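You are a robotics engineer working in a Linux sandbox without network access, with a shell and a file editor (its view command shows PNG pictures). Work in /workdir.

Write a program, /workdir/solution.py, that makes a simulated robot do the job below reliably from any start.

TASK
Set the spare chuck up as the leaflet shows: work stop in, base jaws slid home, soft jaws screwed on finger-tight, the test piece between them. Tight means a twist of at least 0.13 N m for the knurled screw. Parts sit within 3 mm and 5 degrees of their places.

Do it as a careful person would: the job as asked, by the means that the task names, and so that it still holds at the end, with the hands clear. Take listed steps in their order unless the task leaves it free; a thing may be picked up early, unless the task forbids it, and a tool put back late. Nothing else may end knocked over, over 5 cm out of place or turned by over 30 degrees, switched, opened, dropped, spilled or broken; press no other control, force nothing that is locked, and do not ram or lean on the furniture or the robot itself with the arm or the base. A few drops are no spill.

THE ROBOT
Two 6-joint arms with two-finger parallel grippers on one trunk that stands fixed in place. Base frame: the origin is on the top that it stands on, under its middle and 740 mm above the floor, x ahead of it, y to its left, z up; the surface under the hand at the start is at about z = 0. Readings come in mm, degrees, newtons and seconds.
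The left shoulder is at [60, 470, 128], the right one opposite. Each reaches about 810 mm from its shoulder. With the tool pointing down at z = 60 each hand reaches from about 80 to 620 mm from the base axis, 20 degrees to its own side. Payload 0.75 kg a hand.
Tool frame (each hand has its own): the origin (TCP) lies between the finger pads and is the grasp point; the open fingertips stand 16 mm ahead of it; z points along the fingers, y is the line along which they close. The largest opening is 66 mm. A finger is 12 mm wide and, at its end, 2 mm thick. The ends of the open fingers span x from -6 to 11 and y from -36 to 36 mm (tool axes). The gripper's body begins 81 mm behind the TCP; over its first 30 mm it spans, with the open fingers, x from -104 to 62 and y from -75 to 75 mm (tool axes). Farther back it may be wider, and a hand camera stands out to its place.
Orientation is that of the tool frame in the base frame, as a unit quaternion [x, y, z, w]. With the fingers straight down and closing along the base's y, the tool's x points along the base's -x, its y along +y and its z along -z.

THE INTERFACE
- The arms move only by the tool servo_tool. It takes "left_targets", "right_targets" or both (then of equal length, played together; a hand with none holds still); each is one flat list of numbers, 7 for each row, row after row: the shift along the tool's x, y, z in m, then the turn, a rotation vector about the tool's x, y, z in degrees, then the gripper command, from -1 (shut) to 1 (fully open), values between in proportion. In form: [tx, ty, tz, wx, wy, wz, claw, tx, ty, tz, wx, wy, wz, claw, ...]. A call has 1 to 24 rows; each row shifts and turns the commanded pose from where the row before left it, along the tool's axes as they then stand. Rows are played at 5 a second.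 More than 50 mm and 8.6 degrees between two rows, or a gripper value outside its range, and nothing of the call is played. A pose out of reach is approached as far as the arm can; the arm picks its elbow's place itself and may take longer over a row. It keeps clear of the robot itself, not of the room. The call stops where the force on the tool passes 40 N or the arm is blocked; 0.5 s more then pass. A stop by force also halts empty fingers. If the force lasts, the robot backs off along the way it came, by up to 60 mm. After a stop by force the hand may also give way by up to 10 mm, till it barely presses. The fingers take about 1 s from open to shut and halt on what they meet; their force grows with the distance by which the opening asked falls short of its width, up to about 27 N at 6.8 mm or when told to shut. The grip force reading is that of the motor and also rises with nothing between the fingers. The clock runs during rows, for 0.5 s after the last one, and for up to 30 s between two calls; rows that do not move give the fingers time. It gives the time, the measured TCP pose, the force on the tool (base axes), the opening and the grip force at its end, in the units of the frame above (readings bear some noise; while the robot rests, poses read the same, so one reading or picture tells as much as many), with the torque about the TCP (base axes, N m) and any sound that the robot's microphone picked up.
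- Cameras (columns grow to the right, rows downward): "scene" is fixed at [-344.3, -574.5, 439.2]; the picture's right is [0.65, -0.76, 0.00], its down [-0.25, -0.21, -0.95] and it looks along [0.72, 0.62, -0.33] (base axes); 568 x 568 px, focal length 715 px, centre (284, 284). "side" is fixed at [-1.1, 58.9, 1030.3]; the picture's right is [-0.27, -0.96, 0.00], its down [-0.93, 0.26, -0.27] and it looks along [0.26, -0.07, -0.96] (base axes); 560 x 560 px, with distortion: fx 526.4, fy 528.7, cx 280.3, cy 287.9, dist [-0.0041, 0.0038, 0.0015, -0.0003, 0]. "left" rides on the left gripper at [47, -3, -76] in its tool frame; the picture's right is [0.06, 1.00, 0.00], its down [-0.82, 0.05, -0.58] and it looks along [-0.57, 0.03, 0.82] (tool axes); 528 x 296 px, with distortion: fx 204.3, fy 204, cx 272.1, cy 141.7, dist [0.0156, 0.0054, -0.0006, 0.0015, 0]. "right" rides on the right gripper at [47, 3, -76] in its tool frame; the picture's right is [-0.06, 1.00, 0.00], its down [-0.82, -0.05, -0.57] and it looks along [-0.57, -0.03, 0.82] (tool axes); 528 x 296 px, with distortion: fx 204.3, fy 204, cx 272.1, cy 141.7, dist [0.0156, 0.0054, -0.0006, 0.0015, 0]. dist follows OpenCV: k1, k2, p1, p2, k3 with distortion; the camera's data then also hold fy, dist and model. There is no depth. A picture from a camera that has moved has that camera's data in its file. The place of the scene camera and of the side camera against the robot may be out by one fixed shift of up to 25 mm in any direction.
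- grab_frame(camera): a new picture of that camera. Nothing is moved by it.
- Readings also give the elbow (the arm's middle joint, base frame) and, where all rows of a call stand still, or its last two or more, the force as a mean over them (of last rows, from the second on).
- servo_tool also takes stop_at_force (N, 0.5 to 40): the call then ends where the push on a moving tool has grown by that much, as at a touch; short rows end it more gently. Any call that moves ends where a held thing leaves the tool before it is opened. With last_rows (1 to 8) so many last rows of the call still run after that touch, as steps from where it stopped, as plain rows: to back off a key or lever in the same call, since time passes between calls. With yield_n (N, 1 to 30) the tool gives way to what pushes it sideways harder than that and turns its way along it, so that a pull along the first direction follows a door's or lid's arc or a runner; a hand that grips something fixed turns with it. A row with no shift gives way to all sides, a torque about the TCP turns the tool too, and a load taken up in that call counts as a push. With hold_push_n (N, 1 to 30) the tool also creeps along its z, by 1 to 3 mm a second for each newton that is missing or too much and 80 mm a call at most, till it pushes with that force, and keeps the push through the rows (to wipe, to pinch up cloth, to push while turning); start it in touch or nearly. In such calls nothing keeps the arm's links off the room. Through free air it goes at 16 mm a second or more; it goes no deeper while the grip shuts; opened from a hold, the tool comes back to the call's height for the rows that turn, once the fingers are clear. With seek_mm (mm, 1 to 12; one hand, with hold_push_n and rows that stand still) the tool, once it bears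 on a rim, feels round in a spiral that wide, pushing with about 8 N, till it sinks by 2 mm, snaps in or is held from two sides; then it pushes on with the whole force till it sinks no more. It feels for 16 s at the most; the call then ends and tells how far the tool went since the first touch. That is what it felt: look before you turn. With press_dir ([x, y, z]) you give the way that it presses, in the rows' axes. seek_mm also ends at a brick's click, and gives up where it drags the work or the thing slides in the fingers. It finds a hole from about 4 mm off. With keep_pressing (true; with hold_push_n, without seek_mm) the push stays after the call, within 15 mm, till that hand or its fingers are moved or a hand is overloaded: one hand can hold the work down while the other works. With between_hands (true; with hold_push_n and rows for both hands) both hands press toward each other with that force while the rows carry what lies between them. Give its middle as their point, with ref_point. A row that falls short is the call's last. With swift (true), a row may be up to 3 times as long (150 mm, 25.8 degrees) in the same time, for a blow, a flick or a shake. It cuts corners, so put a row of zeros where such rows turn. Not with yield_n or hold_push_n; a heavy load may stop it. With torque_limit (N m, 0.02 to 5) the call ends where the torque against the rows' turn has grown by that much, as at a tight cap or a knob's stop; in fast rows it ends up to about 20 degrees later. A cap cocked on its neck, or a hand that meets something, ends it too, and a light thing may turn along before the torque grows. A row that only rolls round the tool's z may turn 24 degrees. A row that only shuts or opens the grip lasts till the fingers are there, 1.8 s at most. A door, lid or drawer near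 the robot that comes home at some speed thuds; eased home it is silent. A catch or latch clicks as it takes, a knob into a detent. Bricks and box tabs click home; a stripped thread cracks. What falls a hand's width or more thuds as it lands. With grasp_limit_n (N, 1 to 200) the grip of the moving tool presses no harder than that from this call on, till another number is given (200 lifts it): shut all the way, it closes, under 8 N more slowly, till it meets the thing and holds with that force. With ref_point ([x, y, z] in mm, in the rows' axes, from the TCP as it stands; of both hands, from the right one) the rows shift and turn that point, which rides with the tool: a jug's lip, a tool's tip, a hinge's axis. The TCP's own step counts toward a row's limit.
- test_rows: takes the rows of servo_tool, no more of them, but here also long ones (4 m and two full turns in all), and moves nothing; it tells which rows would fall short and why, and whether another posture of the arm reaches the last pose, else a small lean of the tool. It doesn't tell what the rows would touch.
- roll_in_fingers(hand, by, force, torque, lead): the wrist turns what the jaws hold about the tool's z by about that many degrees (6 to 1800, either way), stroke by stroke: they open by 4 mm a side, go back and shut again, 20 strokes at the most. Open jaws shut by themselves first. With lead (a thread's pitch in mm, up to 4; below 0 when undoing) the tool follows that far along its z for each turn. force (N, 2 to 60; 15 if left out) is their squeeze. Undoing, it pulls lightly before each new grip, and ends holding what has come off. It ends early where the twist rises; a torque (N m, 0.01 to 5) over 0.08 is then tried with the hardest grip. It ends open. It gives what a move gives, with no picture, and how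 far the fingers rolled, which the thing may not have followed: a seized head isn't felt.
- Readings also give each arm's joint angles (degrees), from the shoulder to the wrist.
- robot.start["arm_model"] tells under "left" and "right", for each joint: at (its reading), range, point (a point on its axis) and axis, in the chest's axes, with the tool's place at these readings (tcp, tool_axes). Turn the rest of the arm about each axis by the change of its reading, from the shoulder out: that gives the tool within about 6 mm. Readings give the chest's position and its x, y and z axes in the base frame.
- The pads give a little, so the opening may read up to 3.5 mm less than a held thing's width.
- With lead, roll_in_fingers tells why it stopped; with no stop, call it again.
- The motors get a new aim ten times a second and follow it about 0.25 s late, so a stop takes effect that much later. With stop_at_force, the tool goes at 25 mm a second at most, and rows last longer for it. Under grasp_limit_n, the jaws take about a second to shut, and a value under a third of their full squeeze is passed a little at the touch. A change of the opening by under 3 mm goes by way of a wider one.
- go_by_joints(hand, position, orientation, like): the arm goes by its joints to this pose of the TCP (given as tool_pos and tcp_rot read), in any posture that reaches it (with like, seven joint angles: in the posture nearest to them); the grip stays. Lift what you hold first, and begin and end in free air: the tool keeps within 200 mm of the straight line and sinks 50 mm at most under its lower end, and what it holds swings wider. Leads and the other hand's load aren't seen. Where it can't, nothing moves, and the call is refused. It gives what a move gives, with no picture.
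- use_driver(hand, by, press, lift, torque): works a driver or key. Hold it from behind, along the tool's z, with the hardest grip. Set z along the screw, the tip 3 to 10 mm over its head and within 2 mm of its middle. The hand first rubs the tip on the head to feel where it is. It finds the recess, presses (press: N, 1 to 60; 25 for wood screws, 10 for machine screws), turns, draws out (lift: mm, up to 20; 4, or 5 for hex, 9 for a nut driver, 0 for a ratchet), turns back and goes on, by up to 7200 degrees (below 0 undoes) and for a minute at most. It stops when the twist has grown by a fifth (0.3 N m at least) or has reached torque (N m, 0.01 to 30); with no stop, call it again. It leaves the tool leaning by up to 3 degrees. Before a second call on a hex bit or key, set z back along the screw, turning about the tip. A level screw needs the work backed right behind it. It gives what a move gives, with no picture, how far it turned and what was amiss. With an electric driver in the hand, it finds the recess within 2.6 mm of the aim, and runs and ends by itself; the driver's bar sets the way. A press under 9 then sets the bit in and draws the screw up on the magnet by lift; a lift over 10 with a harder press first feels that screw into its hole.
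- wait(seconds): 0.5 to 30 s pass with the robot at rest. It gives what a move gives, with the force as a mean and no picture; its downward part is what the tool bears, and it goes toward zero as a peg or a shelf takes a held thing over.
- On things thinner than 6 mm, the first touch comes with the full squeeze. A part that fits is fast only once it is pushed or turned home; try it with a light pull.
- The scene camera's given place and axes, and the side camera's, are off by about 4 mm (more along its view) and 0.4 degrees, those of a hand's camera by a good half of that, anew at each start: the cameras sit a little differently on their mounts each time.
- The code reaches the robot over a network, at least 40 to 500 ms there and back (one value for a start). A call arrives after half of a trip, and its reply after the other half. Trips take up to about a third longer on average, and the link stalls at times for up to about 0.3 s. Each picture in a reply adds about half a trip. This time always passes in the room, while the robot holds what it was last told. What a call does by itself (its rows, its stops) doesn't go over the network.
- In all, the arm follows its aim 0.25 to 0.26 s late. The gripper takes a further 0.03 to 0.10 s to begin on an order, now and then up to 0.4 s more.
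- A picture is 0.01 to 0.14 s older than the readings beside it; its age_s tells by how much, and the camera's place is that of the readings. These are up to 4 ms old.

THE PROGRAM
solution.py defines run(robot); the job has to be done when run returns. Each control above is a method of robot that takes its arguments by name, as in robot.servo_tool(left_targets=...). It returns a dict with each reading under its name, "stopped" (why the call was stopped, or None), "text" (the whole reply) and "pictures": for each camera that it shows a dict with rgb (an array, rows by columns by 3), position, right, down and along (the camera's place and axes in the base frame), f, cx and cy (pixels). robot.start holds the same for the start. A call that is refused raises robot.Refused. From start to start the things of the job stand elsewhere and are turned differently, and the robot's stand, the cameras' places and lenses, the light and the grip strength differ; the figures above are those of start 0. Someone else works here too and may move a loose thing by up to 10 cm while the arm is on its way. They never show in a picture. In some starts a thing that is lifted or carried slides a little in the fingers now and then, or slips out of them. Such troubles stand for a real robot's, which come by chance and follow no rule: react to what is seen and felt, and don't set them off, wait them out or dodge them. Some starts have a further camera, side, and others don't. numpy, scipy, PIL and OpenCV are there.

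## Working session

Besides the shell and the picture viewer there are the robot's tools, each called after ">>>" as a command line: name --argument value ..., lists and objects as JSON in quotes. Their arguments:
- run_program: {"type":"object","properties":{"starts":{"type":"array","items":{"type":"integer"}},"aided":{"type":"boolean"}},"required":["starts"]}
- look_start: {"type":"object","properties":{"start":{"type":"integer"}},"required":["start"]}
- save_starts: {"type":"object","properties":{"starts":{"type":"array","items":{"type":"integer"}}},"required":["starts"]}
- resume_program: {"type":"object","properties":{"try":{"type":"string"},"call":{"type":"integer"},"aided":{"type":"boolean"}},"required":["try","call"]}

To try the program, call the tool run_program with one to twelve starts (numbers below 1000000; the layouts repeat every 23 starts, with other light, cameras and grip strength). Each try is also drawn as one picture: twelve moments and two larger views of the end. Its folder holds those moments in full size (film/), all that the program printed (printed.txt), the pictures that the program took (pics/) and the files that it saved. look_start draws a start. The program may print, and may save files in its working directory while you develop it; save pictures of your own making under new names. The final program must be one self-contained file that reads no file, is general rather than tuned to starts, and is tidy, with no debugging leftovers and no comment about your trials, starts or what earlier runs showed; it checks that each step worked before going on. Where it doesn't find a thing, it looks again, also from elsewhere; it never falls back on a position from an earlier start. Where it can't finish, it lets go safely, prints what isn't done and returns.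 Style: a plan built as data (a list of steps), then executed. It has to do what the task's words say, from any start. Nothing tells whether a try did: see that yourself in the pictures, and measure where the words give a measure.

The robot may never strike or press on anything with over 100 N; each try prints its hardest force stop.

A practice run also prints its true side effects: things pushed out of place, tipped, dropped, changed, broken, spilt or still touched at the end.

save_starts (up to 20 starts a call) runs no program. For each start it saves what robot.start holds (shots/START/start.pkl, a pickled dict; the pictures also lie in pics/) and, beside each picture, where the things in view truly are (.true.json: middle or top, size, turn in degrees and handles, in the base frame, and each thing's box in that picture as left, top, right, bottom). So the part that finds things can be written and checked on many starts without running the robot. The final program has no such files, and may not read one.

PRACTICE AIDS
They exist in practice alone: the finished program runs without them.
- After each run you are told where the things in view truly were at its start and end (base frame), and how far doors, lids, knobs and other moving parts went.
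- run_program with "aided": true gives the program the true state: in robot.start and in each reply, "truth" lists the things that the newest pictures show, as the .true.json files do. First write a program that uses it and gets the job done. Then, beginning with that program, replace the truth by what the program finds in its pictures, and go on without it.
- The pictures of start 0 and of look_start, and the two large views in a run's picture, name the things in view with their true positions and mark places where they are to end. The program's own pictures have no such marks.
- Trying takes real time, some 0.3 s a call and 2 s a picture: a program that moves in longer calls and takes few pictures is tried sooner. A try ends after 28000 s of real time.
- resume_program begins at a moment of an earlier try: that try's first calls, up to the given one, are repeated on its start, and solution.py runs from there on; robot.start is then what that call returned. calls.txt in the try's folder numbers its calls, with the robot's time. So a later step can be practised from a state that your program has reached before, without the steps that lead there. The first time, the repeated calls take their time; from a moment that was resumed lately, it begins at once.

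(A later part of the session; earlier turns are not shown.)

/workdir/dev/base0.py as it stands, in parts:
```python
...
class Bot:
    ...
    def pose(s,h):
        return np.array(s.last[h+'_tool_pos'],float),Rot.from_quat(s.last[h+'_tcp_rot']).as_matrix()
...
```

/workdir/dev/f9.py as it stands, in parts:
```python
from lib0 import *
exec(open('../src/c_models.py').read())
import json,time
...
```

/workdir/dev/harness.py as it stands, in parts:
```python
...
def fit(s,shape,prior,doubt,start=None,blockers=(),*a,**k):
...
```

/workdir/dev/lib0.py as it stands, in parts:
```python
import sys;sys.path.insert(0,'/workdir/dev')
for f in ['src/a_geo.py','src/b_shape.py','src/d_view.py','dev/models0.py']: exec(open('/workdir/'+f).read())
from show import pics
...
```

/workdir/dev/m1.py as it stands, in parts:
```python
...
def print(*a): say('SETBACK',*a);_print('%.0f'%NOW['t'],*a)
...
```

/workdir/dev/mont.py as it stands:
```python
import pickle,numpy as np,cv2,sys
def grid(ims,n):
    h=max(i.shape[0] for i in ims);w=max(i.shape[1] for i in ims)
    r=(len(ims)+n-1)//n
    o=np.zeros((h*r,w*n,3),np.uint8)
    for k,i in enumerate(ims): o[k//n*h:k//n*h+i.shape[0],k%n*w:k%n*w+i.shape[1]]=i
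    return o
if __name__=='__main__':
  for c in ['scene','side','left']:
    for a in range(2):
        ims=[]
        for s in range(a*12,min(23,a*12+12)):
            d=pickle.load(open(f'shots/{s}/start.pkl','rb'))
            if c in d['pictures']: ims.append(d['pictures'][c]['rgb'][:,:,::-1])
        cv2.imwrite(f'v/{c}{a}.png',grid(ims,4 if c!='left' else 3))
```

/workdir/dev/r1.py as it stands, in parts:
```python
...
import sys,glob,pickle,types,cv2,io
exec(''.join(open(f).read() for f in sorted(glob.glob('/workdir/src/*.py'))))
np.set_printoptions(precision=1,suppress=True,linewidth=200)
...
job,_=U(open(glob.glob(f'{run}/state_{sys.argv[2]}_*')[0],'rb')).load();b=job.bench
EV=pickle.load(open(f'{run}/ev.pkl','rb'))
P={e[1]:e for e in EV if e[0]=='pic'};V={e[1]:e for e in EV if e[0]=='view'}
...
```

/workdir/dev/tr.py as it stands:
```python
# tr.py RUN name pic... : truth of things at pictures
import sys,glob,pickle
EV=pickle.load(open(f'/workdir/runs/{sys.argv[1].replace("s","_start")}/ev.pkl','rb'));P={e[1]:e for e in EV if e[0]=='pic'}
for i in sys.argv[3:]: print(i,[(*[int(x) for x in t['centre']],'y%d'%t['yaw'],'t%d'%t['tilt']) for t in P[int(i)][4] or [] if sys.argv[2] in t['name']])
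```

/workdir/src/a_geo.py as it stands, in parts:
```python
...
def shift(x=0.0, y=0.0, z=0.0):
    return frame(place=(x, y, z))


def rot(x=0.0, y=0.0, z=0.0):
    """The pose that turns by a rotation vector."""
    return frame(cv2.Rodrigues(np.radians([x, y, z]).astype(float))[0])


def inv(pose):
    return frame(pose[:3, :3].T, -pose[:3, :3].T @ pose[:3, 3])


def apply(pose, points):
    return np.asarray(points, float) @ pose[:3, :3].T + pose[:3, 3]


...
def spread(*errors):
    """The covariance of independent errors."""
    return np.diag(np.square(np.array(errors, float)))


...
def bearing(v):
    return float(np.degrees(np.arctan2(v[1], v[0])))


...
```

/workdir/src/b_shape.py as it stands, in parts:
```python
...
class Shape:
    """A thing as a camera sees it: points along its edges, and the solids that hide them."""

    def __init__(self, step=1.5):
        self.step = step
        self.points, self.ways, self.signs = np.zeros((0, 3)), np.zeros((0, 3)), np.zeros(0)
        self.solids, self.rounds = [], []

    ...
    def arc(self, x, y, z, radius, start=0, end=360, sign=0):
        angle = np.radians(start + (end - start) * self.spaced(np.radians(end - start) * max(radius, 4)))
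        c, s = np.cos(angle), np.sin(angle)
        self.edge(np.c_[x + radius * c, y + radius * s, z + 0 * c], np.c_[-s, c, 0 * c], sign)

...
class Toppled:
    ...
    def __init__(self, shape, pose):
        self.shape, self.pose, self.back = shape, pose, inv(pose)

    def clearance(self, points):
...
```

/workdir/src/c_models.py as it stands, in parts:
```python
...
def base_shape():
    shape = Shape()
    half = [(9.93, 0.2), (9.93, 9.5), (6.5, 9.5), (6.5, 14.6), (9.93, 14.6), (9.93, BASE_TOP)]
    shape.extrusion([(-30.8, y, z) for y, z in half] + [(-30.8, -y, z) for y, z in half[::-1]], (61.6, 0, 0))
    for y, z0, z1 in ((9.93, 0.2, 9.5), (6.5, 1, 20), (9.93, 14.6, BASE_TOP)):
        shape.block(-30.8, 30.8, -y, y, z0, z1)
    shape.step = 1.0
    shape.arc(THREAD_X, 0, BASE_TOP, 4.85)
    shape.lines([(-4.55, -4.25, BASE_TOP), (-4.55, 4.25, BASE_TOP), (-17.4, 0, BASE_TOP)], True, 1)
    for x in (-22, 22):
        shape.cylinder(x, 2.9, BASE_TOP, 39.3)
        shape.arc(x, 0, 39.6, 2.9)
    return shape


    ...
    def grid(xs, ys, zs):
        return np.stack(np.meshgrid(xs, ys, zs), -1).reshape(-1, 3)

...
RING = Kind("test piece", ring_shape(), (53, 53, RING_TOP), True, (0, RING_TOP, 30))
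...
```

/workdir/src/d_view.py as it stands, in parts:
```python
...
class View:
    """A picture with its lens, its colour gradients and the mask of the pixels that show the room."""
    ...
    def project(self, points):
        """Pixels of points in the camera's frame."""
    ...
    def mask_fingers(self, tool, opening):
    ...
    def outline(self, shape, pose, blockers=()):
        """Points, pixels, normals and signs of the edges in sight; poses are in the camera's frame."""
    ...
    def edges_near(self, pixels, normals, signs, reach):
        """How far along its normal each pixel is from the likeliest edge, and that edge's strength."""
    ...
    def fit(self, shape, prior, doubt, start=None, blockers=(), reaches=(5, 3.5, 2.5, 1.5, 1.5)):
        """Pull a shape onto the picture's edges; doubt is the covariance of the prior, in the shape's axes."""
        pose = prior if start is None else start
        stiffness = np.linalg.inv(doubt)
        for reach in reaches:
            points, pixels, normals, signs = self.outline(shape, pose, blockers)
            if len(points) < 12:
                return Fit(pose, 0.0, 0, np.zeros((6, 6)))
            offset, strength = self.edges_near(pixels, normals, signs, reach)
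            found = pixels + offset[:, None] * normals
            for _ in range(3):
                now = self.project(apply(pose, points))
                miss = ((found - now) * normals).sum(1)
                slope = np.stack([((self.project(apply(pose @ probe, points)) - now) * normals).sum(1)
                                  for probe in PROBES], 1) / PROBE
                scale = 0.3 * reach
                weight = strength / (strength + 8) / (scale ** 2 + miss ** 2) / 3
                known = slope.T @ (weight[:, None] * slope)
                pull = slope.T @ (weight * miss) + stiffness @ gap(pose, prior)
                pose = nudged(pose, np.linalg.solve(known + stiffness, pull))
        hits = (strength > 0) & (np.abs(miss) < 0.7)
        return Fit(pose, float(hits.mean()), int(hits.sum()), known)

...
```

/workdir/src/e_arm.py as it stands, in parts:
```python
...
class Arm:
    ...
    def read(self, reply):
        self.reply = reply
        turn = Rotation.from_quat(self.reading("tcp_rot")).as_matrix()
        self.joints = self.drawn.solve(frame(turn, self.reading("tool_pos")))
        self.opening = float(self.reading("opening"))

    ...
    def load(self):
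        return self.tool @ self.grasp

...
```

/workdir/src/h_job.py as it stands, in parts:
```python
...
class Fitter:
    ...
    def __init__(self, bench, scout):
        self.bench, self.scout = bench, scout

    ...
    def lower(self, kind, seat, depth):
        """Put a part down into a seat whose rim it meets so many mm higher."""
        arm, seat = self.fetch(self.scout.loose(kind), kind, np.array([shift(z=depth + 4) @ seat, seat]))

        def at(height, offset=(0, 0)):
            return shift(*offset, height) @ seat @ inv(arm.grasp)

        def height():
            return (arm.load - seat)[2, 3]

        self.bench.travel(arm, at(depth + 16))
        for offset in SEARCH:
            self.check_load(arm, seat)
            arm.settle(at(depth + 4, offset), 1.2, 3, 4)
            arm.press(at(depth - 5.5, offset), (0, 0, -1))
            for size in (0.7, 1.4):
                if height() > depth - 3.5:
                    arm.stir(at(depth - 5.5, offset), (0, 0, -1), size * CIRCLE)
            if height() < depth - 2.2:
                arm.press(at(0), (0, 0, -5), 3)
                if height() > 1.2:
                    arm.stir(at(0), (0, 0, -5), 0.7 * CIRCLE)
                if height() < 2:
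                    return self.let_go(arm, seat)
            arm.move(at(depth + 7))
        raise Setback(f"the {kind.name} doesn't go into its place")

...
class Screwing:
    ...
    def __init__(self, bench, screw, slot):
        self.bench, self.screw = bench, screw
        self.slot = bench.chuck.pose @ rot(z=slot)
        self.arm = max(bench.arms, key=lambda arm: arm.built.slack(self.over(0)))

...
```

```bash
cd /workdir && awk '/STEP put a soft jaw on \(slot 2\)/{p=1} p' runs/020_start20/trace.txt | grep -vE "recover|go_by|look chuck" | cut -c1-150 | head -75
```

```text
319 STEP put a soft jaw on (slot 2)
319 PLAN soft jaw [63 24 30] right pitch 0 cost 0 slack 37 [87 -5 140 -1 46 100] [74 40 53 -1 87 10] cpu 0.0
325 158  travel<pick 24 r [70.6 -228.3 88.6] o42.0 F[0 -0 2]  
326 159  travel<pick 2 r [70.7 -228.5 73.5] o42.0 F[2 0 2]  
326   pic 36 measure soft jaw 0.97 192 [1.5 0.5 -1.7 0.1 -0.0 -0.1]
328 161  move<settle 9 r [73.3 -227.0 18.0] o42.0 F[-0 0 2]  
330 162  grip<pick 1 r [74.0 -228.0 17.5] o23.1 F[1 -0 4]  
332 163  move<pick 6 r [-309.9 -23.7 -57.5 0.2 -0.2 -76.5] o23.1 F[0 -0 -3]  
334 164  travel<lower 17 r [-157.1 9.9 87.0 -0.3 0.7 -42.0] o0.0 F[2 4 0]  heard: thud stopped in row 10 (right hand): the held thing left the tool; t
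335 SETBACK put a soft jaw on (slot 2): the soft jaw has slipped from the fingers
343 170  travel<survey 12 r [268.8 -140.6 214.2] o65.8 F[0 0 -2]  
352 172  travel<survey 4 r [271.4 -61.2 208.8] o65.8 F[-3 -4 -1]  
361 174  travel<survey 6 r [272.3 -220.6 212.1] o65.8 F[3 3 2]  
370 176  travel<survey 4 r [272.0 -298.9 209.8] o65.8 F[2 2 0]  
370 SURVEY pics 37 40 missing [] cpu 28
370 PLAN soft jaw [63 30 24] right pitch -30 cost 54 slack 295 [56 40 75 -16 92 -31] [94 22 130 -73 66 144] cpu 0.2
383 178  travel<pick 14 r [333.6 -145.7 72.2] o47.9 F[-1 2 4]  
383   pic 41 measure soft jaw 0.64 107 [-6.4 -17.6 -1.5 0.3 -0.1 2.5]
383 PLAN soft jaw [63 30 24] right pitch -30 cost 54 slack 295 [55 41 74 -17 91 -34] [94 22 130 -73 66 144] cpu 0.2
386 180  travel<pick 11 r [351.3 -155.5 70.4] o47.9 F[-1 1 3]  
386   pic 42 measure soft jaw 0.35 49 [-4.5 -6.2 0.0 -0.0 0.1 2.4]
386 SETBACK put a soft jaw on (slot 2): the soft jaw isn't where it was
394 186  travel<survey 6 r [270.9 -217.5 210.2] o65.8 F[2 4 1]  
404 188  travel<survey 4 r [269.8 -139.8 208.0] o65.8 F[-2 -4 -1]  
414 190  travel<survey 6 r [270.7 -301.2 207.4] o65.8 F[2 2 2]  
424 192  travel<survey 8 r [270.8 -57.5 210.1] o65.8 F[-3 -5 -2]  
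436 194  travel<survey 11 r [270.9 -380.4 211.6] o65.8 F[3 2 2]  
448 196  travel<survey 14 l [270.6 60.6 204.4] o65.8 F[-2 5 -3]  
458 198  travel<survey 4 l [268.5 140.2 208.7] o65.8 F[3 -5 1]  
468 200  travel<survey 4 l [268.0 217.8 208.7] o65.8 F[2 -3 1]  
468 SURVEY pics 43 50 missing [] cpu 65
468 PLAN soft jaw [63 24 30] right pitch 0 cost 12 slack 42 [88 -16 151 -1 46 59] [74 39 56 -1 86 -170] cpu 0.0
480 202  travel<park 14 l [280.3 397.5 229.0] o65.8 F[2 -2 1]  
483 203  travel<pick 16 r [66.3 -290.5 75.4] o41.8 F[-1 1 2]  
483   pic 51 measure soft jaw 0.89 210 [-2.1 0.2 -2.2 -0.1 0.2 -0.2]
485 205  move<settle 2 r [69.1 -289.2 72.3] o41.8 F[0 -2 0]  
487 206  move<settle 9 r [68.4 -287.7 19.1] o41.8 F[0 0 2]  
489 207  grip<pick 1 r [68.3 -288.1 18.2] o23.1 F[1 0 12]  
490 208  move<pick 5 r [-374.8 -36.7 -57.6 0.1 0.8 144.6] o23.1 F[-0 0 -4]  
496 209  travel<lower 24 r [-95.8 -1.0 95.9 -0.7 0.3 -61.8] o23.1 F[-1 -4 -2]  
499 210  travel<lower 13 r [0.5 -1.6 21.8 0.2 0.2 0.1] o23.1 F[3 8 0]  
499   pic 52 see_load soft jaw 0.68 123 [-0.4 -0.2 -0.3 0.1 2.5 -0.1]
501 212  move<settle 4 r [-0.7 -0.5 10.7 -0.1 0.0 -0.0] o23.1 F[2 7 -1]  
503 213  press<lower 6 r [-0.9 -0.2 -0.2 0.0 0.1 -0.1] o23.1 F[-0 -4 5]  
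504 214  press<lower 2 r [-0.8 -0.2 -0.2 0.0 0.1 0.1] o23.1 F[-2 -6 3]  
505 215  release<let_go 1 r [-0.7 -0.2 -0.2 -0.1 0.0 0.1] o23.1 F[0 -2 -2]  
506 216  grip<release 1 r [205.5 38.8 102.4] o32.1 F[-0 -3 -2]  
508 217  move<release 7 r [205.7 38.6 141.6] o32.1 F[-0 -0 -3]  
509 218  grip<release 1 r [205.9 39.5 144.7] o66.0 F[-0 -1 -2]  
509   pic 53 measure soft jaw 0.91 201 [-0.3 -0.0 -0.5 -0.0 -0.1 0.0]
509 === STATE 7 call 219
509 STEP put a soft jaw on (slot 3)
509 PLAN soft jaw [63 30 24] left pitch -30 cost 157 slack 97 [-27 61 35 -7 110 -23] [-54 47 78 -16 110 162] cpu 0.1
518 220  travel<park 24 r [325.5 -299.3 241.8] o66.0 F[2 2 2]  
520 221  travel<park 10 r [280.0 -399.6 230.8] o66.0 F[3 2 3]  
522 222  travel<pick 18 l [417.4 301.0 249.7] o47.9 F[-2 0 2]  stops so far: 1, the hardest at 54 N stopped in row 8 (left hand): the force on the too
523 SETBACK put a soft jaw on (slot 3): the left arm was stopped: stopped in row 8 (left hand): the force on the tool passed its limit at 54 N (the re
527 PLAN soft jaw [63 30 24] left pitch -30 cost 157 slack 97 [-27 61 35 -7 110 -23] [-54 47 78 -16 110 162] cpu 0.1
532 228  travel<pick 14 l [414.5 297.8 256.8] o47.9 F[-4 -0 4]  stops so far: 2, the hardest at 54 N stopped in row 3 (left hand): the force on the to
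532 SETBACK put a soft jaw on (slot 3): the left arm was stopped: stopped in row 3 (left hand): the force on the tool passed its limit at 48 N (the re
537 PLAN soft jaw [63 30 24] left pitch -30 cost 157 slack 97 [-27 61 35 -7 110 -23] [-54 47 78 -16 110 162] cpu 0.1
541 234  travel<pick 14 l [411.5 295.1 264.2] o47.9 F[-5 -0 5]  stops so far: 3, the hardest at 54 N stopped in row 3 (left hand): the force on the to
542 SETBACK put a soft jaw on (slot 3): the left arm was stopped: stopped in row 3 (left hand): the force on the tool passed its limit at 45 N (the re
546 PLAN soft jaw [63 30 24] left pitch -30 cost 157 slack 97 [-27 61 35 -7 110 -23] [-54 47 78 -16 110 162] cpu 0.1
550 240  travel<pick 12 l [409.8 291.6 270.8] o47.9 F[-2 -0 5]  stops so far: 4, the hardest at 54 N stopped in row 3 (left hand): the force on the to
551 SETBACK put a soft jaw on (slot 3): the left arm was stopped: stopped in row 3 (left hand): the force on the tool passed its limit at 45 N (the re
555 PLAN soft jaw [63 30 24] left pitch -30 cost 157 slack 97 [-27 61 35 -7 110 -23] [-54 47 78 -16 110 162] cpu 0.1
558 246  travel<pick 12 l [407.9 287.3 277.3] o47.9 F[-3 -1 6]  stops so far: 5, the hardest at 67 N stopped in row 3 (left hand): the force on the to
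559 SETBACK put a soft jaw on (slot 3): the left arm was stopped: stopped in row 3 (left hand): the force on the tool passed its limit at 67 N (the re
563 SETBACK GAVE UP at 7
```

```bash
cd /workdir && python3 dev/tr.py 020s20 soft 36 37 38 41; python3 dev/tr.py 020s9 soft 34 35;  python3 dev/tr.py 020s22 knurl 59 60; grep -E "SURVEY|PLAN|SETBACK|measure|see_load" runs/020_start3/trace.txt | sed -n 9,44p | cut -c1-140; python3 dev/tr.py 020s3 base 24 27 28 29 30 31 60 64 68; python3 dev/ov.py 020s20 1 2 41 42 019s8/49r 50r
```

```text
36 [(128, 0, 97, 'y-180', 't0'), (78, -227, 15, 'y-17', 't0'), (58, -290, 15, 'y-155', 't0')]
37 [(128, 0, 97, 'y-180', 't0'), (-479, -81, -730, 'y59', 't160'), (58, -290, 15, 'y-155', 't0')]
38 [(128, 0, 97, 'y-180', 't0'), (-479, -81, -730, 'y59', 't160'), (58, -290, 15, 'y-155', 't0')]
41 [(128, 0, 97, 'y-180', 't0'), (-479, -81, -730, 'y59', 't160'), (58, -290, 15, 'y-155', 't0')]
34 [(73, -219, 15, 'y-14', 't0'), (272, -198, 15, 'y158', 't0'), (142, -314, 15, 'y27', 't0')]
35 [(73, -219, 15, 'y-14', 't0'), (316, -159, 15, 'y152', 't0'), (142, -314, 15, 'y27', 't0')]
59 [(272, 50, 102, 'y-95', 't0'), (367, 105, 102, 'y-19', 't0'), (432, -261, 25, 'y-80', 't0')]
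60 [(272, 50, 102, 'y-95', 't0'), (367, 105, 102, 'y-19', 't0'), (545, -181, 9, 'y-32', 't90')]
170   pic 21 see_load base jaw 0.79 180 [-0.9 -0.0 -0.3 -0.1 1.5 0.0]
182   pic 22 measure base jaw 0.88 220 [0.4 -0.4 0.8 0.0 -0.1 -0.0]
182 PLAN base jaw [62 20 34] left pitch 0 cost 25 slack 124 [-68 -0 128 -2 54 -65] [-54 22 86 -2 74 67] cpu 0.0
185   pic 23 measure base jaw 0.88 218 [0.3 0.4 0.5 -0.0 -0.0 -0.3]
194 85  travel<slide 21 l [4.7 115.9 67.9 0.2 -1.1 74.8] o0.0 F[2 -3 1]  heard: thud stopped in row 10 (left hand): the held thing left the 
194 SETBACK slide a base jaw home (slot 2): the base jaw has slipped from the fingers
225 SURVEY pics 24 26 missing [] cpu 30
225 PLAN base jaw [62 34 20] left pitch -20 cost 30 slack 349 [-68 -5 144 29 35 103] [-77 19 141 94 69 -158] cpu 0.1
244   pic 27 measure base jaw 0.58 192 [-0.6 0.1 -1.2 0.1 -0.0 0.3]
258   pic 28 see_load base jaw 0.56 153 [0.0 1.8 -0.5 0.8 -0.4 0.1]
269 PLAN base jaw [34 20 62] left pitch -30 cost 57 slack 355 [-29 3 131 -46 41 -83] [-94 15 142 72 66 -154] cpu 0.2
275   pic 29 measure base jaw 0.34 33 [7.3 -5.1 -0.7 0.0 0.0 -7.1]
275 SETBACK slide a base jaw home (slot 2): the base jaw isn't where it was
680 SURVEY pics 30 61 missing ['base jaw'] cpu 311
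680 PLAN base jaw [62 20 34] left pitch 0 cost 41 slack 124 [-36 -5 135 -2 53 -22] [-54 22 86 -2 74 67] cpu 0.1
696   pic 62 measure base jaw 0.85 211 [-0.2 1.3 0.3 0.0 -0.0 -0.2]
704 190  travel<slide 19 l [133.1 116.6 72.6 0.0 -0.2 83.6] o0.0 F[2 -2 1]  stopped in row 7 (left hand): the held thing left the tool; the 
704 SETBACK slide a base jaw home (slot 2): the base jaw has slipped from the fingers
1123 SURVEY pics 63 94 missing ['base jaw'] cpu 324
1123 PLAN base jaw [62 20 34] left pitch 0 cost 53 slack 126 [-29 -8 137 -1 53 160] [-54 21 87 -2 74 -112] cpu 0.1
1142   pic 95 measure base jaw 0.82 203 [0.4 0.0 -0.6 0.1 0.1 -0.7]
1157   pic 96 see_load base jaw 0.76 172 [0.1 0.1 0.4 0.2 0.4 0.1]
1166   pic 97 see_load base jaw 0.75 198 [-1.5 -0.2 -0.7 -0.2 4.0 0.1]
1177   pic 98 measure base jaw 0.72 174 [-0.3 0.2 0.5 -0.0 0.1 -0.1]
1537 SURVEY pics 99 118 missing [] cpu 235
1537 SETBACK slide a base jaw home (slot 3): no hand can bring the base jaw to its place
1572 SETBACK slide a base jaw home (slot 3): no hand can bring the base jaw to its place
1606 SETBACK slide a base jaw home (slot 3): no hand can bring the base jaw to its place
1640 SETBACK slide a base jaw home (slot 3): no hand can bring the base jaw to its place
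1674 SETBACK slide a base jaw home (slot 3): no hand can bring the base jaw to its place
1708 SETBACK GAVE UP at 4
24 [(225, 50, 69, 'y180', 't0'), (212, 232, 10, 'y166', 't90'), (262, 310, 21, 'y167', 't0')]
27 [(225, 50, 69, 'y180', 't0'), (212, 232, 10, 'y166', 't90'), (262, 310, 21, 'y167', 't0')]
28 [(225, 50, 69, 'y180', 't0'), (303, 222, 54, 'y1', 't90'), (262, 310, 21, 'y167', 't0')]
29 [(225, 50, 69, 'y180', 't0'), (312, 245, 31, 'y-98', 't90'), (262, 310, 21, 'y167', 't0')]
30 [(225, 50, 69, 'y180', 't0'), (312, 245, 31, 'y-98', 't90'), (262, 310, 21, 'y167', 't0')]
31 [(225, 50, 69, 'y180', 't0'), (312, 245, 31, 'y-98', 't90'), (262, 310, 21, 'y167', 't0')]
60 [(225, 50, 69, 'y180', 't0'), (312, 245, 31, 'y-98', 't90'), (262, 310, 21, 'y167', 't0')]
64 [(225, 50, 69, 'y180', 't0'), (312, 245, 31, 'y-98', 't90'), (273, 346, 21, 'y172', 't0')]
68 [(225, 50, 69, 'y180', 't0'), (312, 245, 31, 'y-98', 't90'), (273, 346, 21, 'y172', 't0')]
```

View /workdir/v/a.png

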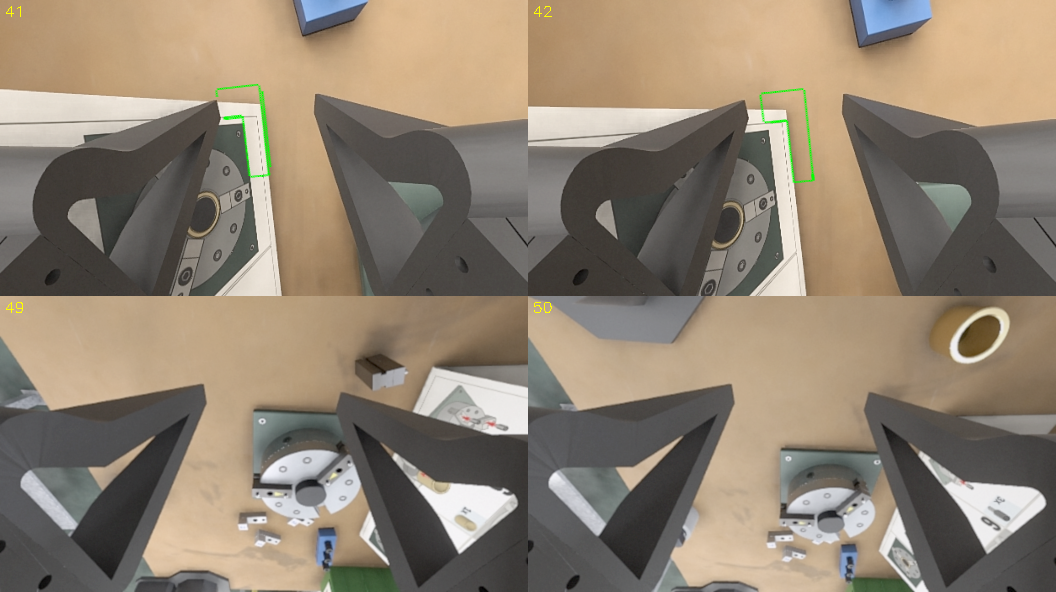

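```bash
cd /workdir && python3 - <<'E'
import cv2,glob,json,numpy as np
ims=[cv2.resize(cv2.imread(glob.glob(f'shots/{s}/**/*_{c}.png',recursive=True)[0]),(520,520)) for s,c in ((20,'scene'),(0,'side'))]
cv2.imwrite('v/a.png',np.hstack(ims))
for s in range(23):
    D={}
    for f in glob.glob(f'/workdir/shots/{s}/**/*.true.json',recursive=True):
        T=json.load(open(f));T=T['things'] if isinstance(T,dict) else T
        for t in T: D[(t['name'],tuple(t['centre']))]=t
    b=[t['centre'] for t in D.values() if t['name']=='parts bin'];c=np.array([b[0][0]-250,b[0][1]+490]) if b else np.array([335,0])
    L=[t for t in D.values() if t['name']=='leaflet']
    P=np.array([t['centre'][:2] for t in D.values() if t['name'] not in('leaflet','parts bin','g clamp')])-c
    print(s,c,[(list(np.array(t['centre'][:2])-c),t['yaw'],t['size']) for t in L].__repr__().replace('np.float64',''),P.min(0),P.max(0))
E
```

```text
0 [285.  50.] [([(285.0), (-16.0)], -90.0, [420.0, 193.0, 265.0])] [ -99. -344.] [133. 334.]
1 [185.  50.] [([(261.0), (-15.0)], -85.0, [420.0, 193.0, 265.0])] [-118. -352.] [134. 300.]
2 [285. 100.] [([(284.0), (8.0)], -90.0, [420.0, 193.0, 265.0])] [ -73. -304.] [149. 336.]
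3 [285.  50.] [([(281.0), (-55.0)], -89.0, [420.0, 193.0, 265.0])] [-124. -334.] [125. 357.]
4 [335   0] [] [-113. -290.] [123. 312.]
5 [235.   0.] [([(284.0), (12.0)], -90.0, [420.0, 193.0, 265.0])] [ -86. -321.] [151. 322.]
6 [185. 100.] [([(279.0), (-10.0)], -90.0, [420.0, 193.0, 265.0])] [-120. -310.] [127. 284.]
7 [285.   0.] [([(284.0), (0.0)], -90.0, [420.0, 193.0, 265.0])] [-137. -290.] [148. 325.]
8 [335. 100.] [([(260.0), (-23.0)], -86.0, [420.0, 193.0, 265.0])] [ -94. -341.] [120. 329.]
9 [185. -50.] [([(276.0), (8.0)], -89.0, [420.0, 193.0, 265.0])] [-112. -318.] [154. 339.]
10 [335.  50.] [([(284.0), (0.0)], -90.0, [420.0, 193.0, 265.0])] [-106. -313.] [175. 316.]
11 [285.   0.] [([(280.0), (-88.0)], -90.0, [420.0, 193.0, 265.0])] [-112. -308.] [191. 294.]
12 [235.  50.] [([(284.0), (0.0)], -90.0, [420.0, 193.0, 265.0])] [ -98. -284.] [136. 337.]
13 [285. 100.] [([(281.0), (-10.0)], -90.0, [420.0, 193.0, 265.0])] [-126. -343.] [131. 330.]
14 [235.  50.] [([(279.0), (-13.0)], -92.0, [420.0, 193.0, 265.0])] [-101. -269.] [186. 279.]
15 [235.  50.] [([(258.0), (20.0)], -90.0, [420.0, 193.0, 265.0])] [-109. -305.] [191. 313.]
16 [285.  50.] [([(284.0), (0.0)], -90.0, [420.0, 193.0, 265.0])] [ -84. -325.] [151. 315.]
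17 [335. 100.] [([(284.0), (0.0)], -90.0, [420.0, 193.0, 265.0])] [-120. -281.] [158. 341.]
18 [235.  50.] [([(273.0), (-23.0)], -86.0, [420.0, 193.0, 265.0])] [-118. -329.] [145. 295.]
19 [235. 100.] [([(276.0), (-68.0)], -89.0, [420.0, 193.0, 265.0])] [-109. -320.] [121. 319.]
20 [185.   0.] [([(248.0), (44.0)], -93.0, [420.0, 193.0, 265.0])] [-127. -336.] [165. 332.]
21 [235.  50.] [([(271.0), (-10.0)], -92.0, [420.0, 193.0, 265.0])] [-110. -325.] [165. 305.]
22 [335.  50.] [([(273.0), (5.0)], -93.0, [420.0, 193.0, 265.0])] [-158. -311.] [143. 311.]
```

View /workdir/v/a.png

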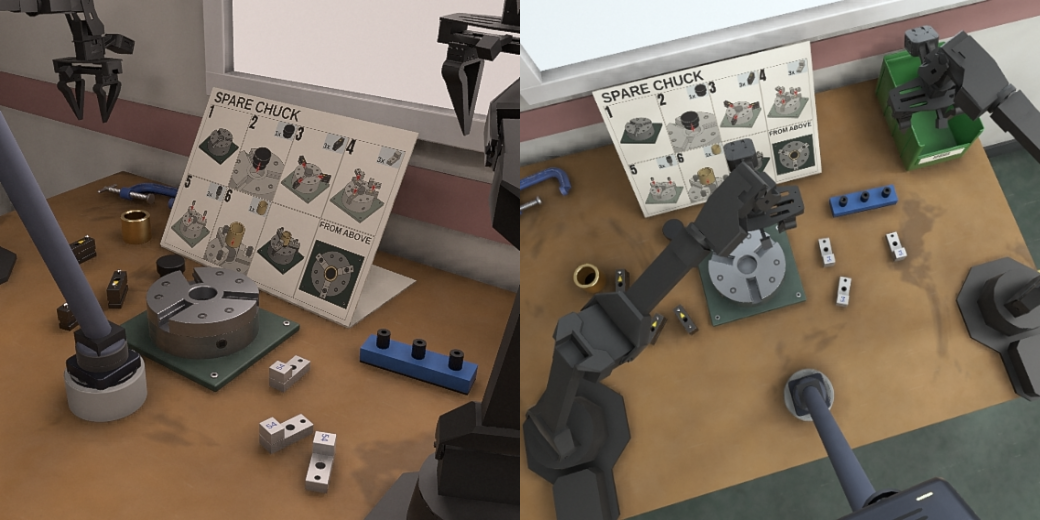

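```bash
cd /workdir && awk '/STEP leave room for the test piece \(slot 3\)/{p=1} p' runs/020_start11/trace.txt | grep -vE "go_by" | cut -c1-130 | head -48; echo ...;  awk '/^1198 SETBACK/{p=1} p' runs/020_start11/trace.txt | grep -vE "go_by" | cut -c1-130 | head -22; grep -E "shift_jaw|STEP leave|measure knurled" runs/020_start11/trace.txt | grep -A4 "STEP leave" | cut -c1-120
```

```text
883 STEP leave room for the test piece (slot 3)
885 480  travel<approach 8 r [341.1 -72.0 143.7] o25.1 F[-1 -1 0]  
885   pic 86 look chuck 0.94 103 [-0.2 -0.1 0.5 0.0 0.0 -0.0]
885   pic 86 measure knurled screw 0.93 113 [-1.3 0.4 0.1 -0.1 0.2 0.0]
887 482  grip<shift_jaw 1 r [340.8 -71.7 142.1] o27.4 F[-1 -1 0]  
888 483  move<settle 3 r [342.3 -71.7 130.5] o27.4 F[0 -1 1]  
890 484  grip<take 1 r [342.1 -71.6 129.0] o16.7 F[-4 -3 3]  
891 485  grip<leave 1 r [342.4 -71.9 128.8] o23.6 F[-1 -0 0]  
892 486  move<leave 2 r [342.2 -72.1 141.0] o23.6 F[1 3 -1]  
894 487  travel<approach 5 r [341.0 -70.4 147.5] o24.7 F[-1 -0 2]  
894   pic 87 look chuck 0.89 99 [-0.0 -0.2 -0.0 0.0 0.0 -0.0]
894   pic 87 measure knurled screw 0.94 113 [0.5 0.3 -0.6 0.1 0.1 0.0]
894 === STATE 20 call 488
894 STEP put the test piece between the jaws
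894 PLAN test piece [53 53 48] left pitch 0 cost 2 slack 39 [-26 25 90 6 65 128] [-66 37 54 6 89 -63] cpu 0.1
898 489  travel<park 12 r [280.0 -398.8 229.4] o24.7 F[3 2 2]  
904 490  travel<pick 24 l [498.5 275.9 139.2] o66.1 F[1 0 1]  
905 491  travel<pick 5 l [498.4 275.3 78.7] o66.1 F[0 0 2]  
905   pic 88 measure test piece 0.73 217 [0.0 -0.3 1.1 -0.1 0.1 -2.0]
907 493  move<settle 2 l [496.2 275.5 81.5] o66.1 F[4 -2 -1]  
909 494  move<settle 6 l [496.9 275.6 48.5] o66.1 F[-0 0 1]  
910 495  grip<pick 1 l [496.8 275.6 48.1] o53.2 F[-1 0 11]  
912 496  move<pick 6 l [187.6 295.2 -62.5]t1.1 o53.2 F[1 -1 -6]  
918 497  travel<lower 24 l [2.0 1.1 54.5]t0.6 o53.2 F[-3 6 -6]  
919 498  travel<lower 2 l [1.8 -0.4 39.7]t0.4 o53.2 F[5 -8 -2]  
919   pic 89 see_load test piece 0.60 158 [-0.4 0.2 0.6 0.6 0.2 -0.0]
919   pic 89 look chuck 0.96 93 [0.3 -0.3 -0.2 -0.0 0.0 0.0]
921 500  move<settle 4 l [-1.3 -0.2 30.2]t0.5 o53.2 F[3 -8 -3]  
923 501  press<lower 6 l [-0.4 1.1 20.3]t0.5 o53.2 F[3 -8 -2]  
926 502  press<lower 8 l [-0.7 1.2 2.4]t0.3 o53.2 F[2 -7 1]  
928 503  stir<lower 11 l [-0.9 -0.0 2.5]t0.4 o52.8 F[1 -2 -4]  
930 504  move<lower 4 l [-0.1 1.2 34.9]t0.2 o52.8 F[-3 6 -7]  
930   pic 90 see_load test piece 0.59 156 [-0.2 0.2 0.1 0.4 0.2 -0.0]
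930   pic 90 look chuck 0.96 99 [-0.1 0.4 0.2 -0.0 0.0 0.0]
932 506  move<settle 3 l [0.1 0.5 30.3]t0.4 o52.8 F[3 -8 -2]  
934 507  press<lower 6 l [0.3 0.8 21.0]t0.2 o52.8 F[3 -7 -3]  
936 508  press<lower 9 l [-0.2 1.3 2.2]t0.3 o52.8 F[0 -1 8]  
939 509  stir<lower 11 l [0.7 0.3 2.1]t0.3 o52.8 F[4 -6 -1]  
941 510  move<lower 4 l [-0.4 1.3 33.4]t0.3 o52.8 F[-2 7 -6]  
941   pic 91 see_load test piece 0.63 168 [-0.7 0.0 0.3 0.1 0.1 -0.0]
941   pic 91 look chuck 0.98 100 [0.1 -0.2 0.1 -0.0 0.0 -0.0]
942 512  move<settle 2 l [-0.8 0.9 30.4]t0.0 o52.8 F[2 -7 -3]  
944 513  press<lower 6 l [0.3 1.2 21.4]t0.2 o52.8 F[0 -1 -3]  
947 514  press<lower 9 l [-0.5 1.9 2.4]t0.2 o52.8 F[0 -2 13]  
950 515  stir<lower 11 l [-0.2 1.3 2.5]t0.3 o52.8 F[1 -2 -4]  
951 516  move<lower 4 l [-0.0 2.8 34.3]t0.3 o52.8 F[-3 6 -6]  
951   pic 92 see_load test piece 0.60 159 [-0.2 0.1 -0.2 0.2 0.3 -0.0]
951   pic 92 look chuck 0.97 93 [-0.1 0.0 -0.0 -0.0 0.0 0.0]
...
1198 SETBACK put the test piece between the jaws: the test piece doesn't go into its place
1203 652  travel<put_down 24 l [186.4 296.2 17.0]t0.6 o52.8 F[0 0 -2]  
1205 653  travel<put_down 6 l [185.8 296.5 -56.1]t0.9 o52.8 F[0 0 -3]  
1205   pic 112 see_load test piece 0.65 172 [0.2 -0.1 -0.7 -0.1 -0.4 0.0]
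1207 655  move<settle 2 l [186.0 294.7 -62.1]t0.4 o52.8 F[-3 2 -4]  
1208 656  move<settle 2 l [187.2 294.4 -63.3]t0.3 o52.8 F[-4 2 -4]  
1209 657  move<settle 2 l [187.6 294.4 -63.2]t0.5 o52.8 F[-4 1 -4]  
1210 658  move<settle 2 l [189.0 293.7 -62.5]t0.5 o52.8 F[-4 3 -4]  
1213 659  press<put_down 9 l [188.2 293.3 -82.6]t0.5 o52.8 F[-2 1 13]  
1214 660  release<put_down 1 l [188.3 293.3 -82.6]t0.5 o52.8 F[2 0 3]  
1215 661  grip<release 1 l [492.4 272.8 48.5] o60.8 F[2 0 0]  
1217 662  move<release 6 l [492.3 272.4 84.5] o60.8 F[-0 -0 -2]  
1218 663  grip<release 1 l [492.6 272.3 85.3] o65.7 F[1 0 -2]  
1219 664  grip<recover 1 l [492.7 272.2 85.6] o65.7 F[1 -0 -2]  
1221 665  move<recover 8 l [493.3 270.4 161.2] o65.7 F[-0 -0 -2]  
1222 666  grip<recover 1 r [276.6 -400.9 231.5] o40.7 F[1 0 2]  
1224 667  move<recover 2 r [276.6 -400.9 231.4] o40.7 F[1 1 -0]  
1226 668  travel<survey 10 l [271.0 299.1 210.9] o65.7 F[3 -1 0]  
1226 SURVEY pics 113 113 missing [] cpu 2
1226 PLAN test piece [53 53 48] left pitch 0 cost 1 slack 39 [-26 25 91 6 64 129] [-66 36 54 6 89 -63] cpu 0.1
1233 670  travel<pick 17 l [494.2 275.0 78.4] o65.7 F[1 -0 2]  
1233   pic 114 measure test piece 0.38 112 [1.3 -0.3 0.9 -0.1 0.2 4.0]
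636 STEP leave room for the test piece (slot 1)
638   pic 69 measure knurled screw 0.96 117 [0.4 0.3 -0.2 0.3 -0.3 -0.0]
640 338  grip<shift_jaw 1 l [245.1 -18.4 141.4] o27.4 F[0 -0 -2]  
648   pic 70 measure knurled screw 0.96 117 [1.3 0.0 0.1 0.1 0.1 0.0]
656   pic 71 measure knurled screw 0.97 148 [-0.6 0.4 0.1 -0.2 -0.1 -0.0]
--
761 STEP leave room for the test piece (slot 2)
763   pic 78 measure knurled screw 0.89 110 [0.1 -0.2 -0.4 -0.1 0.2 0.0]
775   pic 79 measure knurled screw 0.93 142 [-0.6 -0.7 0.4 -0.4 0.2 -0.0]
786   pic 80 measure knurled screw 0.94 143 [-0.1 0.3 -1.9 0.1 0.1 0.0]
805   pic 81 measure knurled screw 0.95 145 [1.0 -0.0 -2.0 0.1 0.1 -0.0]
--
883 STEP leave room for the test piece (slot 3)
885   pic 86 measure knurled screw 0.93 113 [-1.3 0.4 0.1 -0.1 0.2 0.0]
887 482  grip<shift_jaw 1 r [340.8 -71.7 142.1] o27.4 F[-1 -1 0]  
894   pic 87 measure knurled screw 0.94 113 [0.5 0.3 -0.6 0.1 0.1 0.0]
```

```bash
cd /workdir && python3 dev/ov.py 020s11 2.5 3 88:a70 114:a70 89:a70 88:a70r 114:a70r 89:a70r; grep -h "test piece [01]" runs/020*/trace.txt | grep -v "pic 9[0-9] see\|pic 10[0-9] see" | awk '{print $4,$7,$8}' | tr '\n' ';'
```

```text
measure 0.72 214;see_load 0.78 211;see_load 0.77 206;measure 0.82 213;measure 0.73 217;see_load 0.60 158;measure 0.51 150;see_load 0.65 170;see_load 0.64 166;see_load 0.65 172;measure 0.38 112;measure 0.43 128;measure 0.38 114;measure 0.55 160;see_load 0.82 216;measure 0.80 202;measure 0.70 185;see_load 0.75 196;measure 0.69 163;measure 0.43 127;measure 0.58 165;measure 0.62 132;measure 0.44 124;measure 0.49 137;see_load 0.61 160;measure 0.51 131;measure 0.74 192;see_load 0.65 173;measure 0.65 160;measure 0.72 197;see_load 0.67 176;measure 0.62 147;
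```

View /workdir/v/a.png

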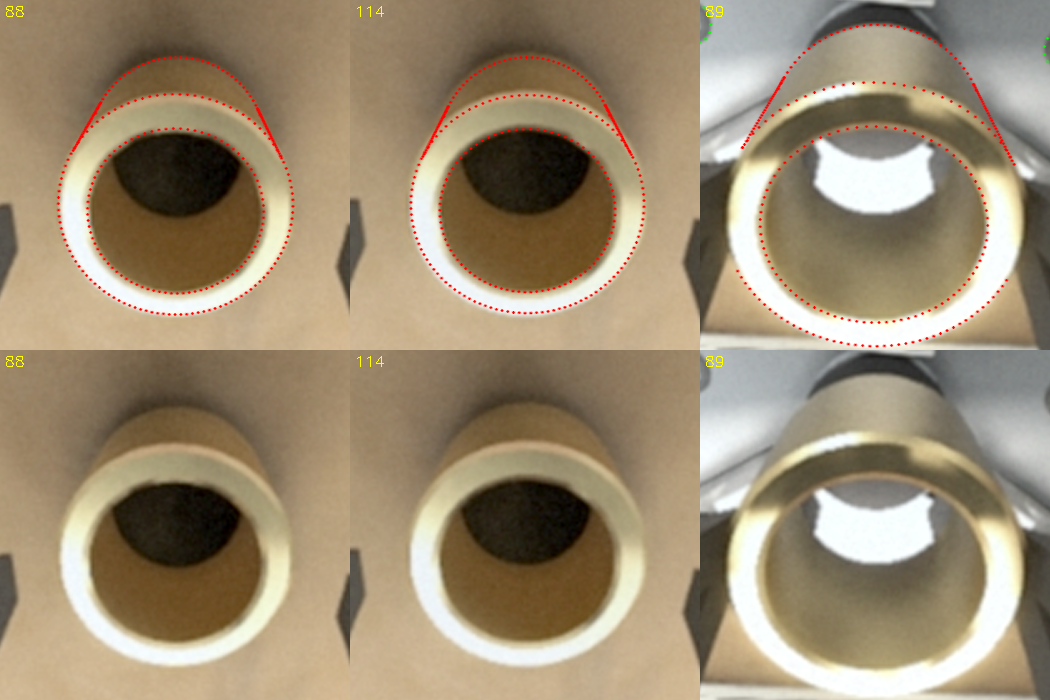

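```bash
cd /workdir && cat > /tmp/d.py <<'E'
import sys,glob,pickle,types,cv2
exec(''.join(open(f).read() for f in sorted(glob.glob('/workdir/src/*.py'))))
np.set_printoptions(precision=1,suppress=True,linewidth=200)
ims=[]
for run in sorted(glob.glob('/workdir/runs/01[89]*')+glob.glob('/workdir/runs/020*')):
    EV=pickle.load(open(f'{run}/ev.pkl','rb'))
    P={e[1]:e for e in EV if e[0]=='pic'};V={e[1]:e for e in EV if e[0]=='view'}
    F=[e for e in EV if e[0]=='fit' and e[2]=='test piece']
    if not F or (F[-1][7]@F[-1][3][0])[2,3]<50: continue
    e=F[-1];i=e[1]
    p=dict(P[i][3]);p['rgb']=cv2.imdecode(p['rgb'],1);v=View(p);v.mask_fingers(inv(V[i][4]),V[i][5]);v.pose=e[7]
    t=[t for t in P[i][4] if t['name']=='test piece'][0];ch=[x[1] for x in P[i][5] if x[0]=='chuck'][0]
    c=np.array(t['centre'][:2]);g=np.array([round((c[0]-35)/50)*50+35,round(c[1]/50)*50])
    f=v.fit(RING.shape,inv(v.pose)@ch@shift(*(c-g),85.7),spread(2,2,.01,.01,.01,.01));pose=v.pose@f.pose
    a0=bearing(v.pose[:3,3]-pose[:3,3]);pose=shift(*pose[:3,3])@rot(z=a0)
    out=[]
    for r,z,sg in((26.55,46.9,0),(20,47,-1),(26.5,1,0),(20,1,0)):
        row=[]
        for a,b in((-35,35),(60,120),(145,215),(240,300)):
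            s=Shape();s.arc(0,0,z,r,a,b,sg);pt,px,n,sn=v.outline(s,inv(v.pose)@pose)
            if len(pt)<5 or (z==1 and (a,r) not in((-35,26.5),(145,20))): continue
            o,st=v.edges_near(px,n,sn,3)
            d=((v.project(apply(inv(v.pose)@pose,pt*(1+1/r,1+1/r,1)))-px)*n).sum(1)
            row.append(np.median((o/d)[st>0]) if (st>0).sum()>3 else np.nan)
        out.append(np.array(row))
    print(run[-11:],t['size'],c-g,(pose-ch)[:2,3],'%.2f'%f.share,*out)
    m=v.project(apply(f.pose,(0,0,35))).astype(int);ims.append(cv2.resize(cv2.copyMakeBorder(p['rgb'],60,60,60,60,0)[m[1]-10:m[1]+130,m[0]-10:m[0]+130,::-1],None,fx=2,fy=2,interpolation=cv2.INTER_CUBIC))
sys.path.insert(0,'dev');from mont import grid
cv2.imwrite('v/a.png',grid(ims[:8],4))
E
python3 /tmp/d.py
```

```text
018_start14 [53.0, 53.0, 48.0] [1. 0.] [ 0.9 -0.2] 0.59 [-0.   0.5  1.2  0.3] [ 0.2 -0.1  0.6  0.1] [-0.] [-1.5]
018_start17 [53.0, 53.0, 48.0] [ 2. -1.] [ 1.2 -1.5] 0.61 [ 0.  -0.3  1.  -0.1] [ 0.3  1.   0.6 -0. ] [-0.1] [0.8]
/019_start4 [53.0, 53.0, 48.0] [-2.  1.] [-2.2  1.3] 0.59 [ 0.6 -0.3  0.8  0.4] [-0.   0.1  0.  -0. ] [-0.2] [-0.7]
/020_start1 [53.0, 53.0, 48.0] [ 1. -1.] [ 0.7 -1.2] 0.58 [ 0.5 -0.3  0.3 -0.2] [0.4 0.  0.1 0. ] [-0.1] [0.3]
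020_start13 [53.0, 53.0, 48.0] [ 1. -1.] [ 1.  -0.8] 0.70 [ 0.2 -0.3  0.6 -0. ] [0.4 0.1 0.4 0. ] [0.2] [0.6]
/020_start2 [53.0, 53.0, 48.0] [-2.  0.] [-2.5 -0.4] 0.60 [ 0.1 -0.2  0.4 -0.1] [-0.4  1.3  0.6 -0.1] [-0.3] [0.5]
020_start22 [53.0, 53.0, 48.0] [2. 0.] [ 1.6 -0.5] 0.55 [ 0.4 -0.2  0.7  0.1] [-0.1  0.7  0.1 -0.1] [0.3] [0.3]
/020_start6 [53.0, 53.0, 48.0] [1. 0.] [ 1.4 -0.1] 0.51 [ 0.8 -0.1  1.  -0.1] [-0.1 -0.  -0.3 -0.1] [0.] [-0.1]
/020_start8 [53.0, 53.0, 48.0] [0. 2.] [0.4 1.6] 0.49 [ 0.5 -0.3  0.5  0. ] [-0.2  0.2  0.  -0.1] [-0.5] [0.3]
/020_start9 [53.0, 53.0, 48.0] [-1.  0.] [-1.  -0.5] 0.51 [0.1 0.6 1.2 0.2] [ 0.2 -0.1  0.5  0. ] [-0.2] [-1.7]
```

View /workdir/v/a.png

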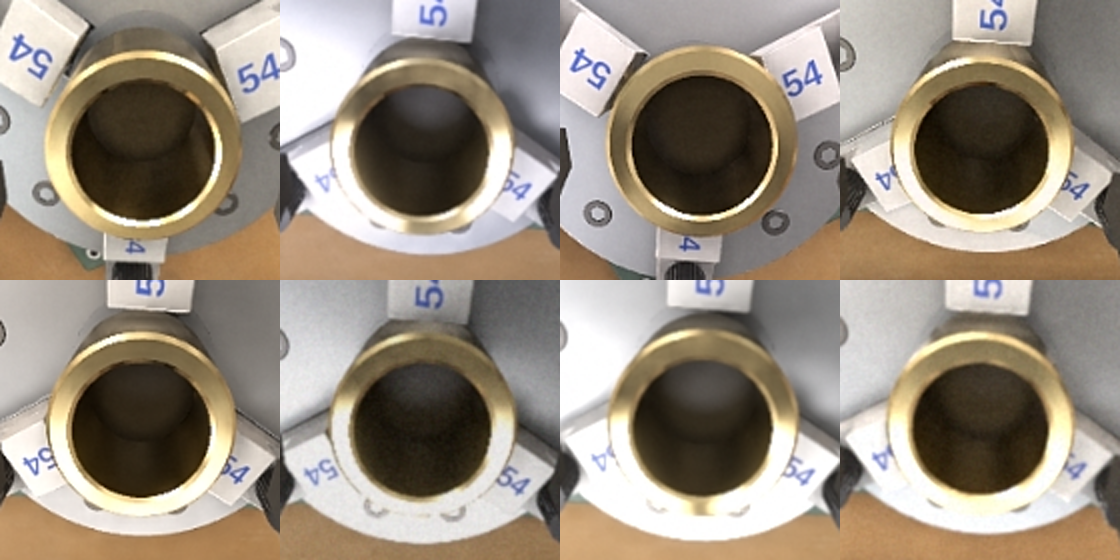

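```bash
cd /workdir && python3 - <<'E'
def sub(p,*pairs):
    s=open(p).read()
    for a,b in zip(pairs[::2],pairs[1::2]):
        assert s.count(a)==1,(p,a,s.count(a));s=s.replace(a,b)
    open(p,'w').write(s)
import inspect
open('dev/ed.py','w').write('''def sub(p,*pairs):
    import glob;p=glob.glob('/workdir/src/'+p+'*')[0] if len(p)<3 else p;s=open(p).read()
    for a,b in zip(pairs[::2],pairs[1::2]):
        assert s.count(a)==1,(p,a,s.count(a));s=s.replace(a,b)
    open(p,'w').write(s)
''')
sub('src/b_shape.py','''    def __init__(self, step=1.5):
        self.step = step
''','''    def __init__(self, step=1.5, bevel=0.0):
        self.step, self.bevel = step, bevel
''','''        self.shape, self.pose, self.back = shape, pose, inv(pose)
''','''        self.shape, self.pose, self.back, self.bevel = shape, pose, inv(pose), shape.bevel
''')
sub('src/c_models.py','''    shape = Shape()
    shape.arc(0, 0, 46.9, 26.55)
    shape.arc(0, 0, 47.0, 20.0, sign=-1)
''','''    shape = Shape(bevel=0.4)
    shape.arc(0, 0, 47.3, 26.55)
    shape.arc(0, 0, 47.3, 20.1, sign=-1)
''')
sub('src/d_view.py','''            found = pixels + offset[:, None] * normals
''','''            found = pixels + offset[:, None] * normals
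            blur = shape.bevel * self.focal[0] / apply(pose, points)[:, 2]
''','''                scale = 0.3 * reach
                weight = strength / (strength + 8) / (scale ** 2 + miss ** 2) / 3
''','''                weight = strength / (strength + 8) / ((0.3 * reach) ** 2 + blur ** 2 + miss ** 2) / 3
''','np.abs(miss) < 0.7)','np.abs(miss) < 0.7 + blur)')
sub('src/h_job.py','''                if height() < 2:
                    return self.let_go''','''                if height() < 1.2 + depth / 7:
                    return self.let_go''')
E
cat > /tmp/d.py <<'E'
import sys,glob,pickle,types,cv2,json
exec(''.join(open(f).read() for f in sorted(glob.glob('/workdir/src/*.py'))))
np.set_printoptions(precision=1,suppress=True,linewidth=200)
ims=[]
for s in (0,4,8,9,11,17):
    st=pickle.load(open(f'/workdir/shots/{s}/start.pkl','rb'));p=st['pictures']['scene'];v=View(p)
    T=json.load(open(glob.glob(f'/workdir/shots/{s}/**/*scene.true.json',recursive=True)[0]));T=T['things'] if isinstance(T,dict) else T
    im=p['rgb'][:,:,::-1].copy()
    for t in T:
        if t['name']=='leaflet':
            P=shift(*t['centre'][:2])@rot(z=t['yaw']+90)
            for pts in ([(-96,-210,2),(-96,210,2),(20,210,265),(20,-210,265)],[(-96,-210,0),(96,-210,0),(96,210,0)]):
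                cv2.polylines(im,[np.rint(v.project(apply(inv(v.pose)@P,pts))).astype(np.int32)],len(pts)==4,(0,0,255),1)
    ims.append(cv2.resize(im,(380,380),interpolation=cv2.INTER_AREA))
sys.path.insert(0,'dev');from mont import grid
cv2.imwrite('v/a.png',grid(ims,3))
E
python3 /tmp/d.py
```

```text
(no output)
```

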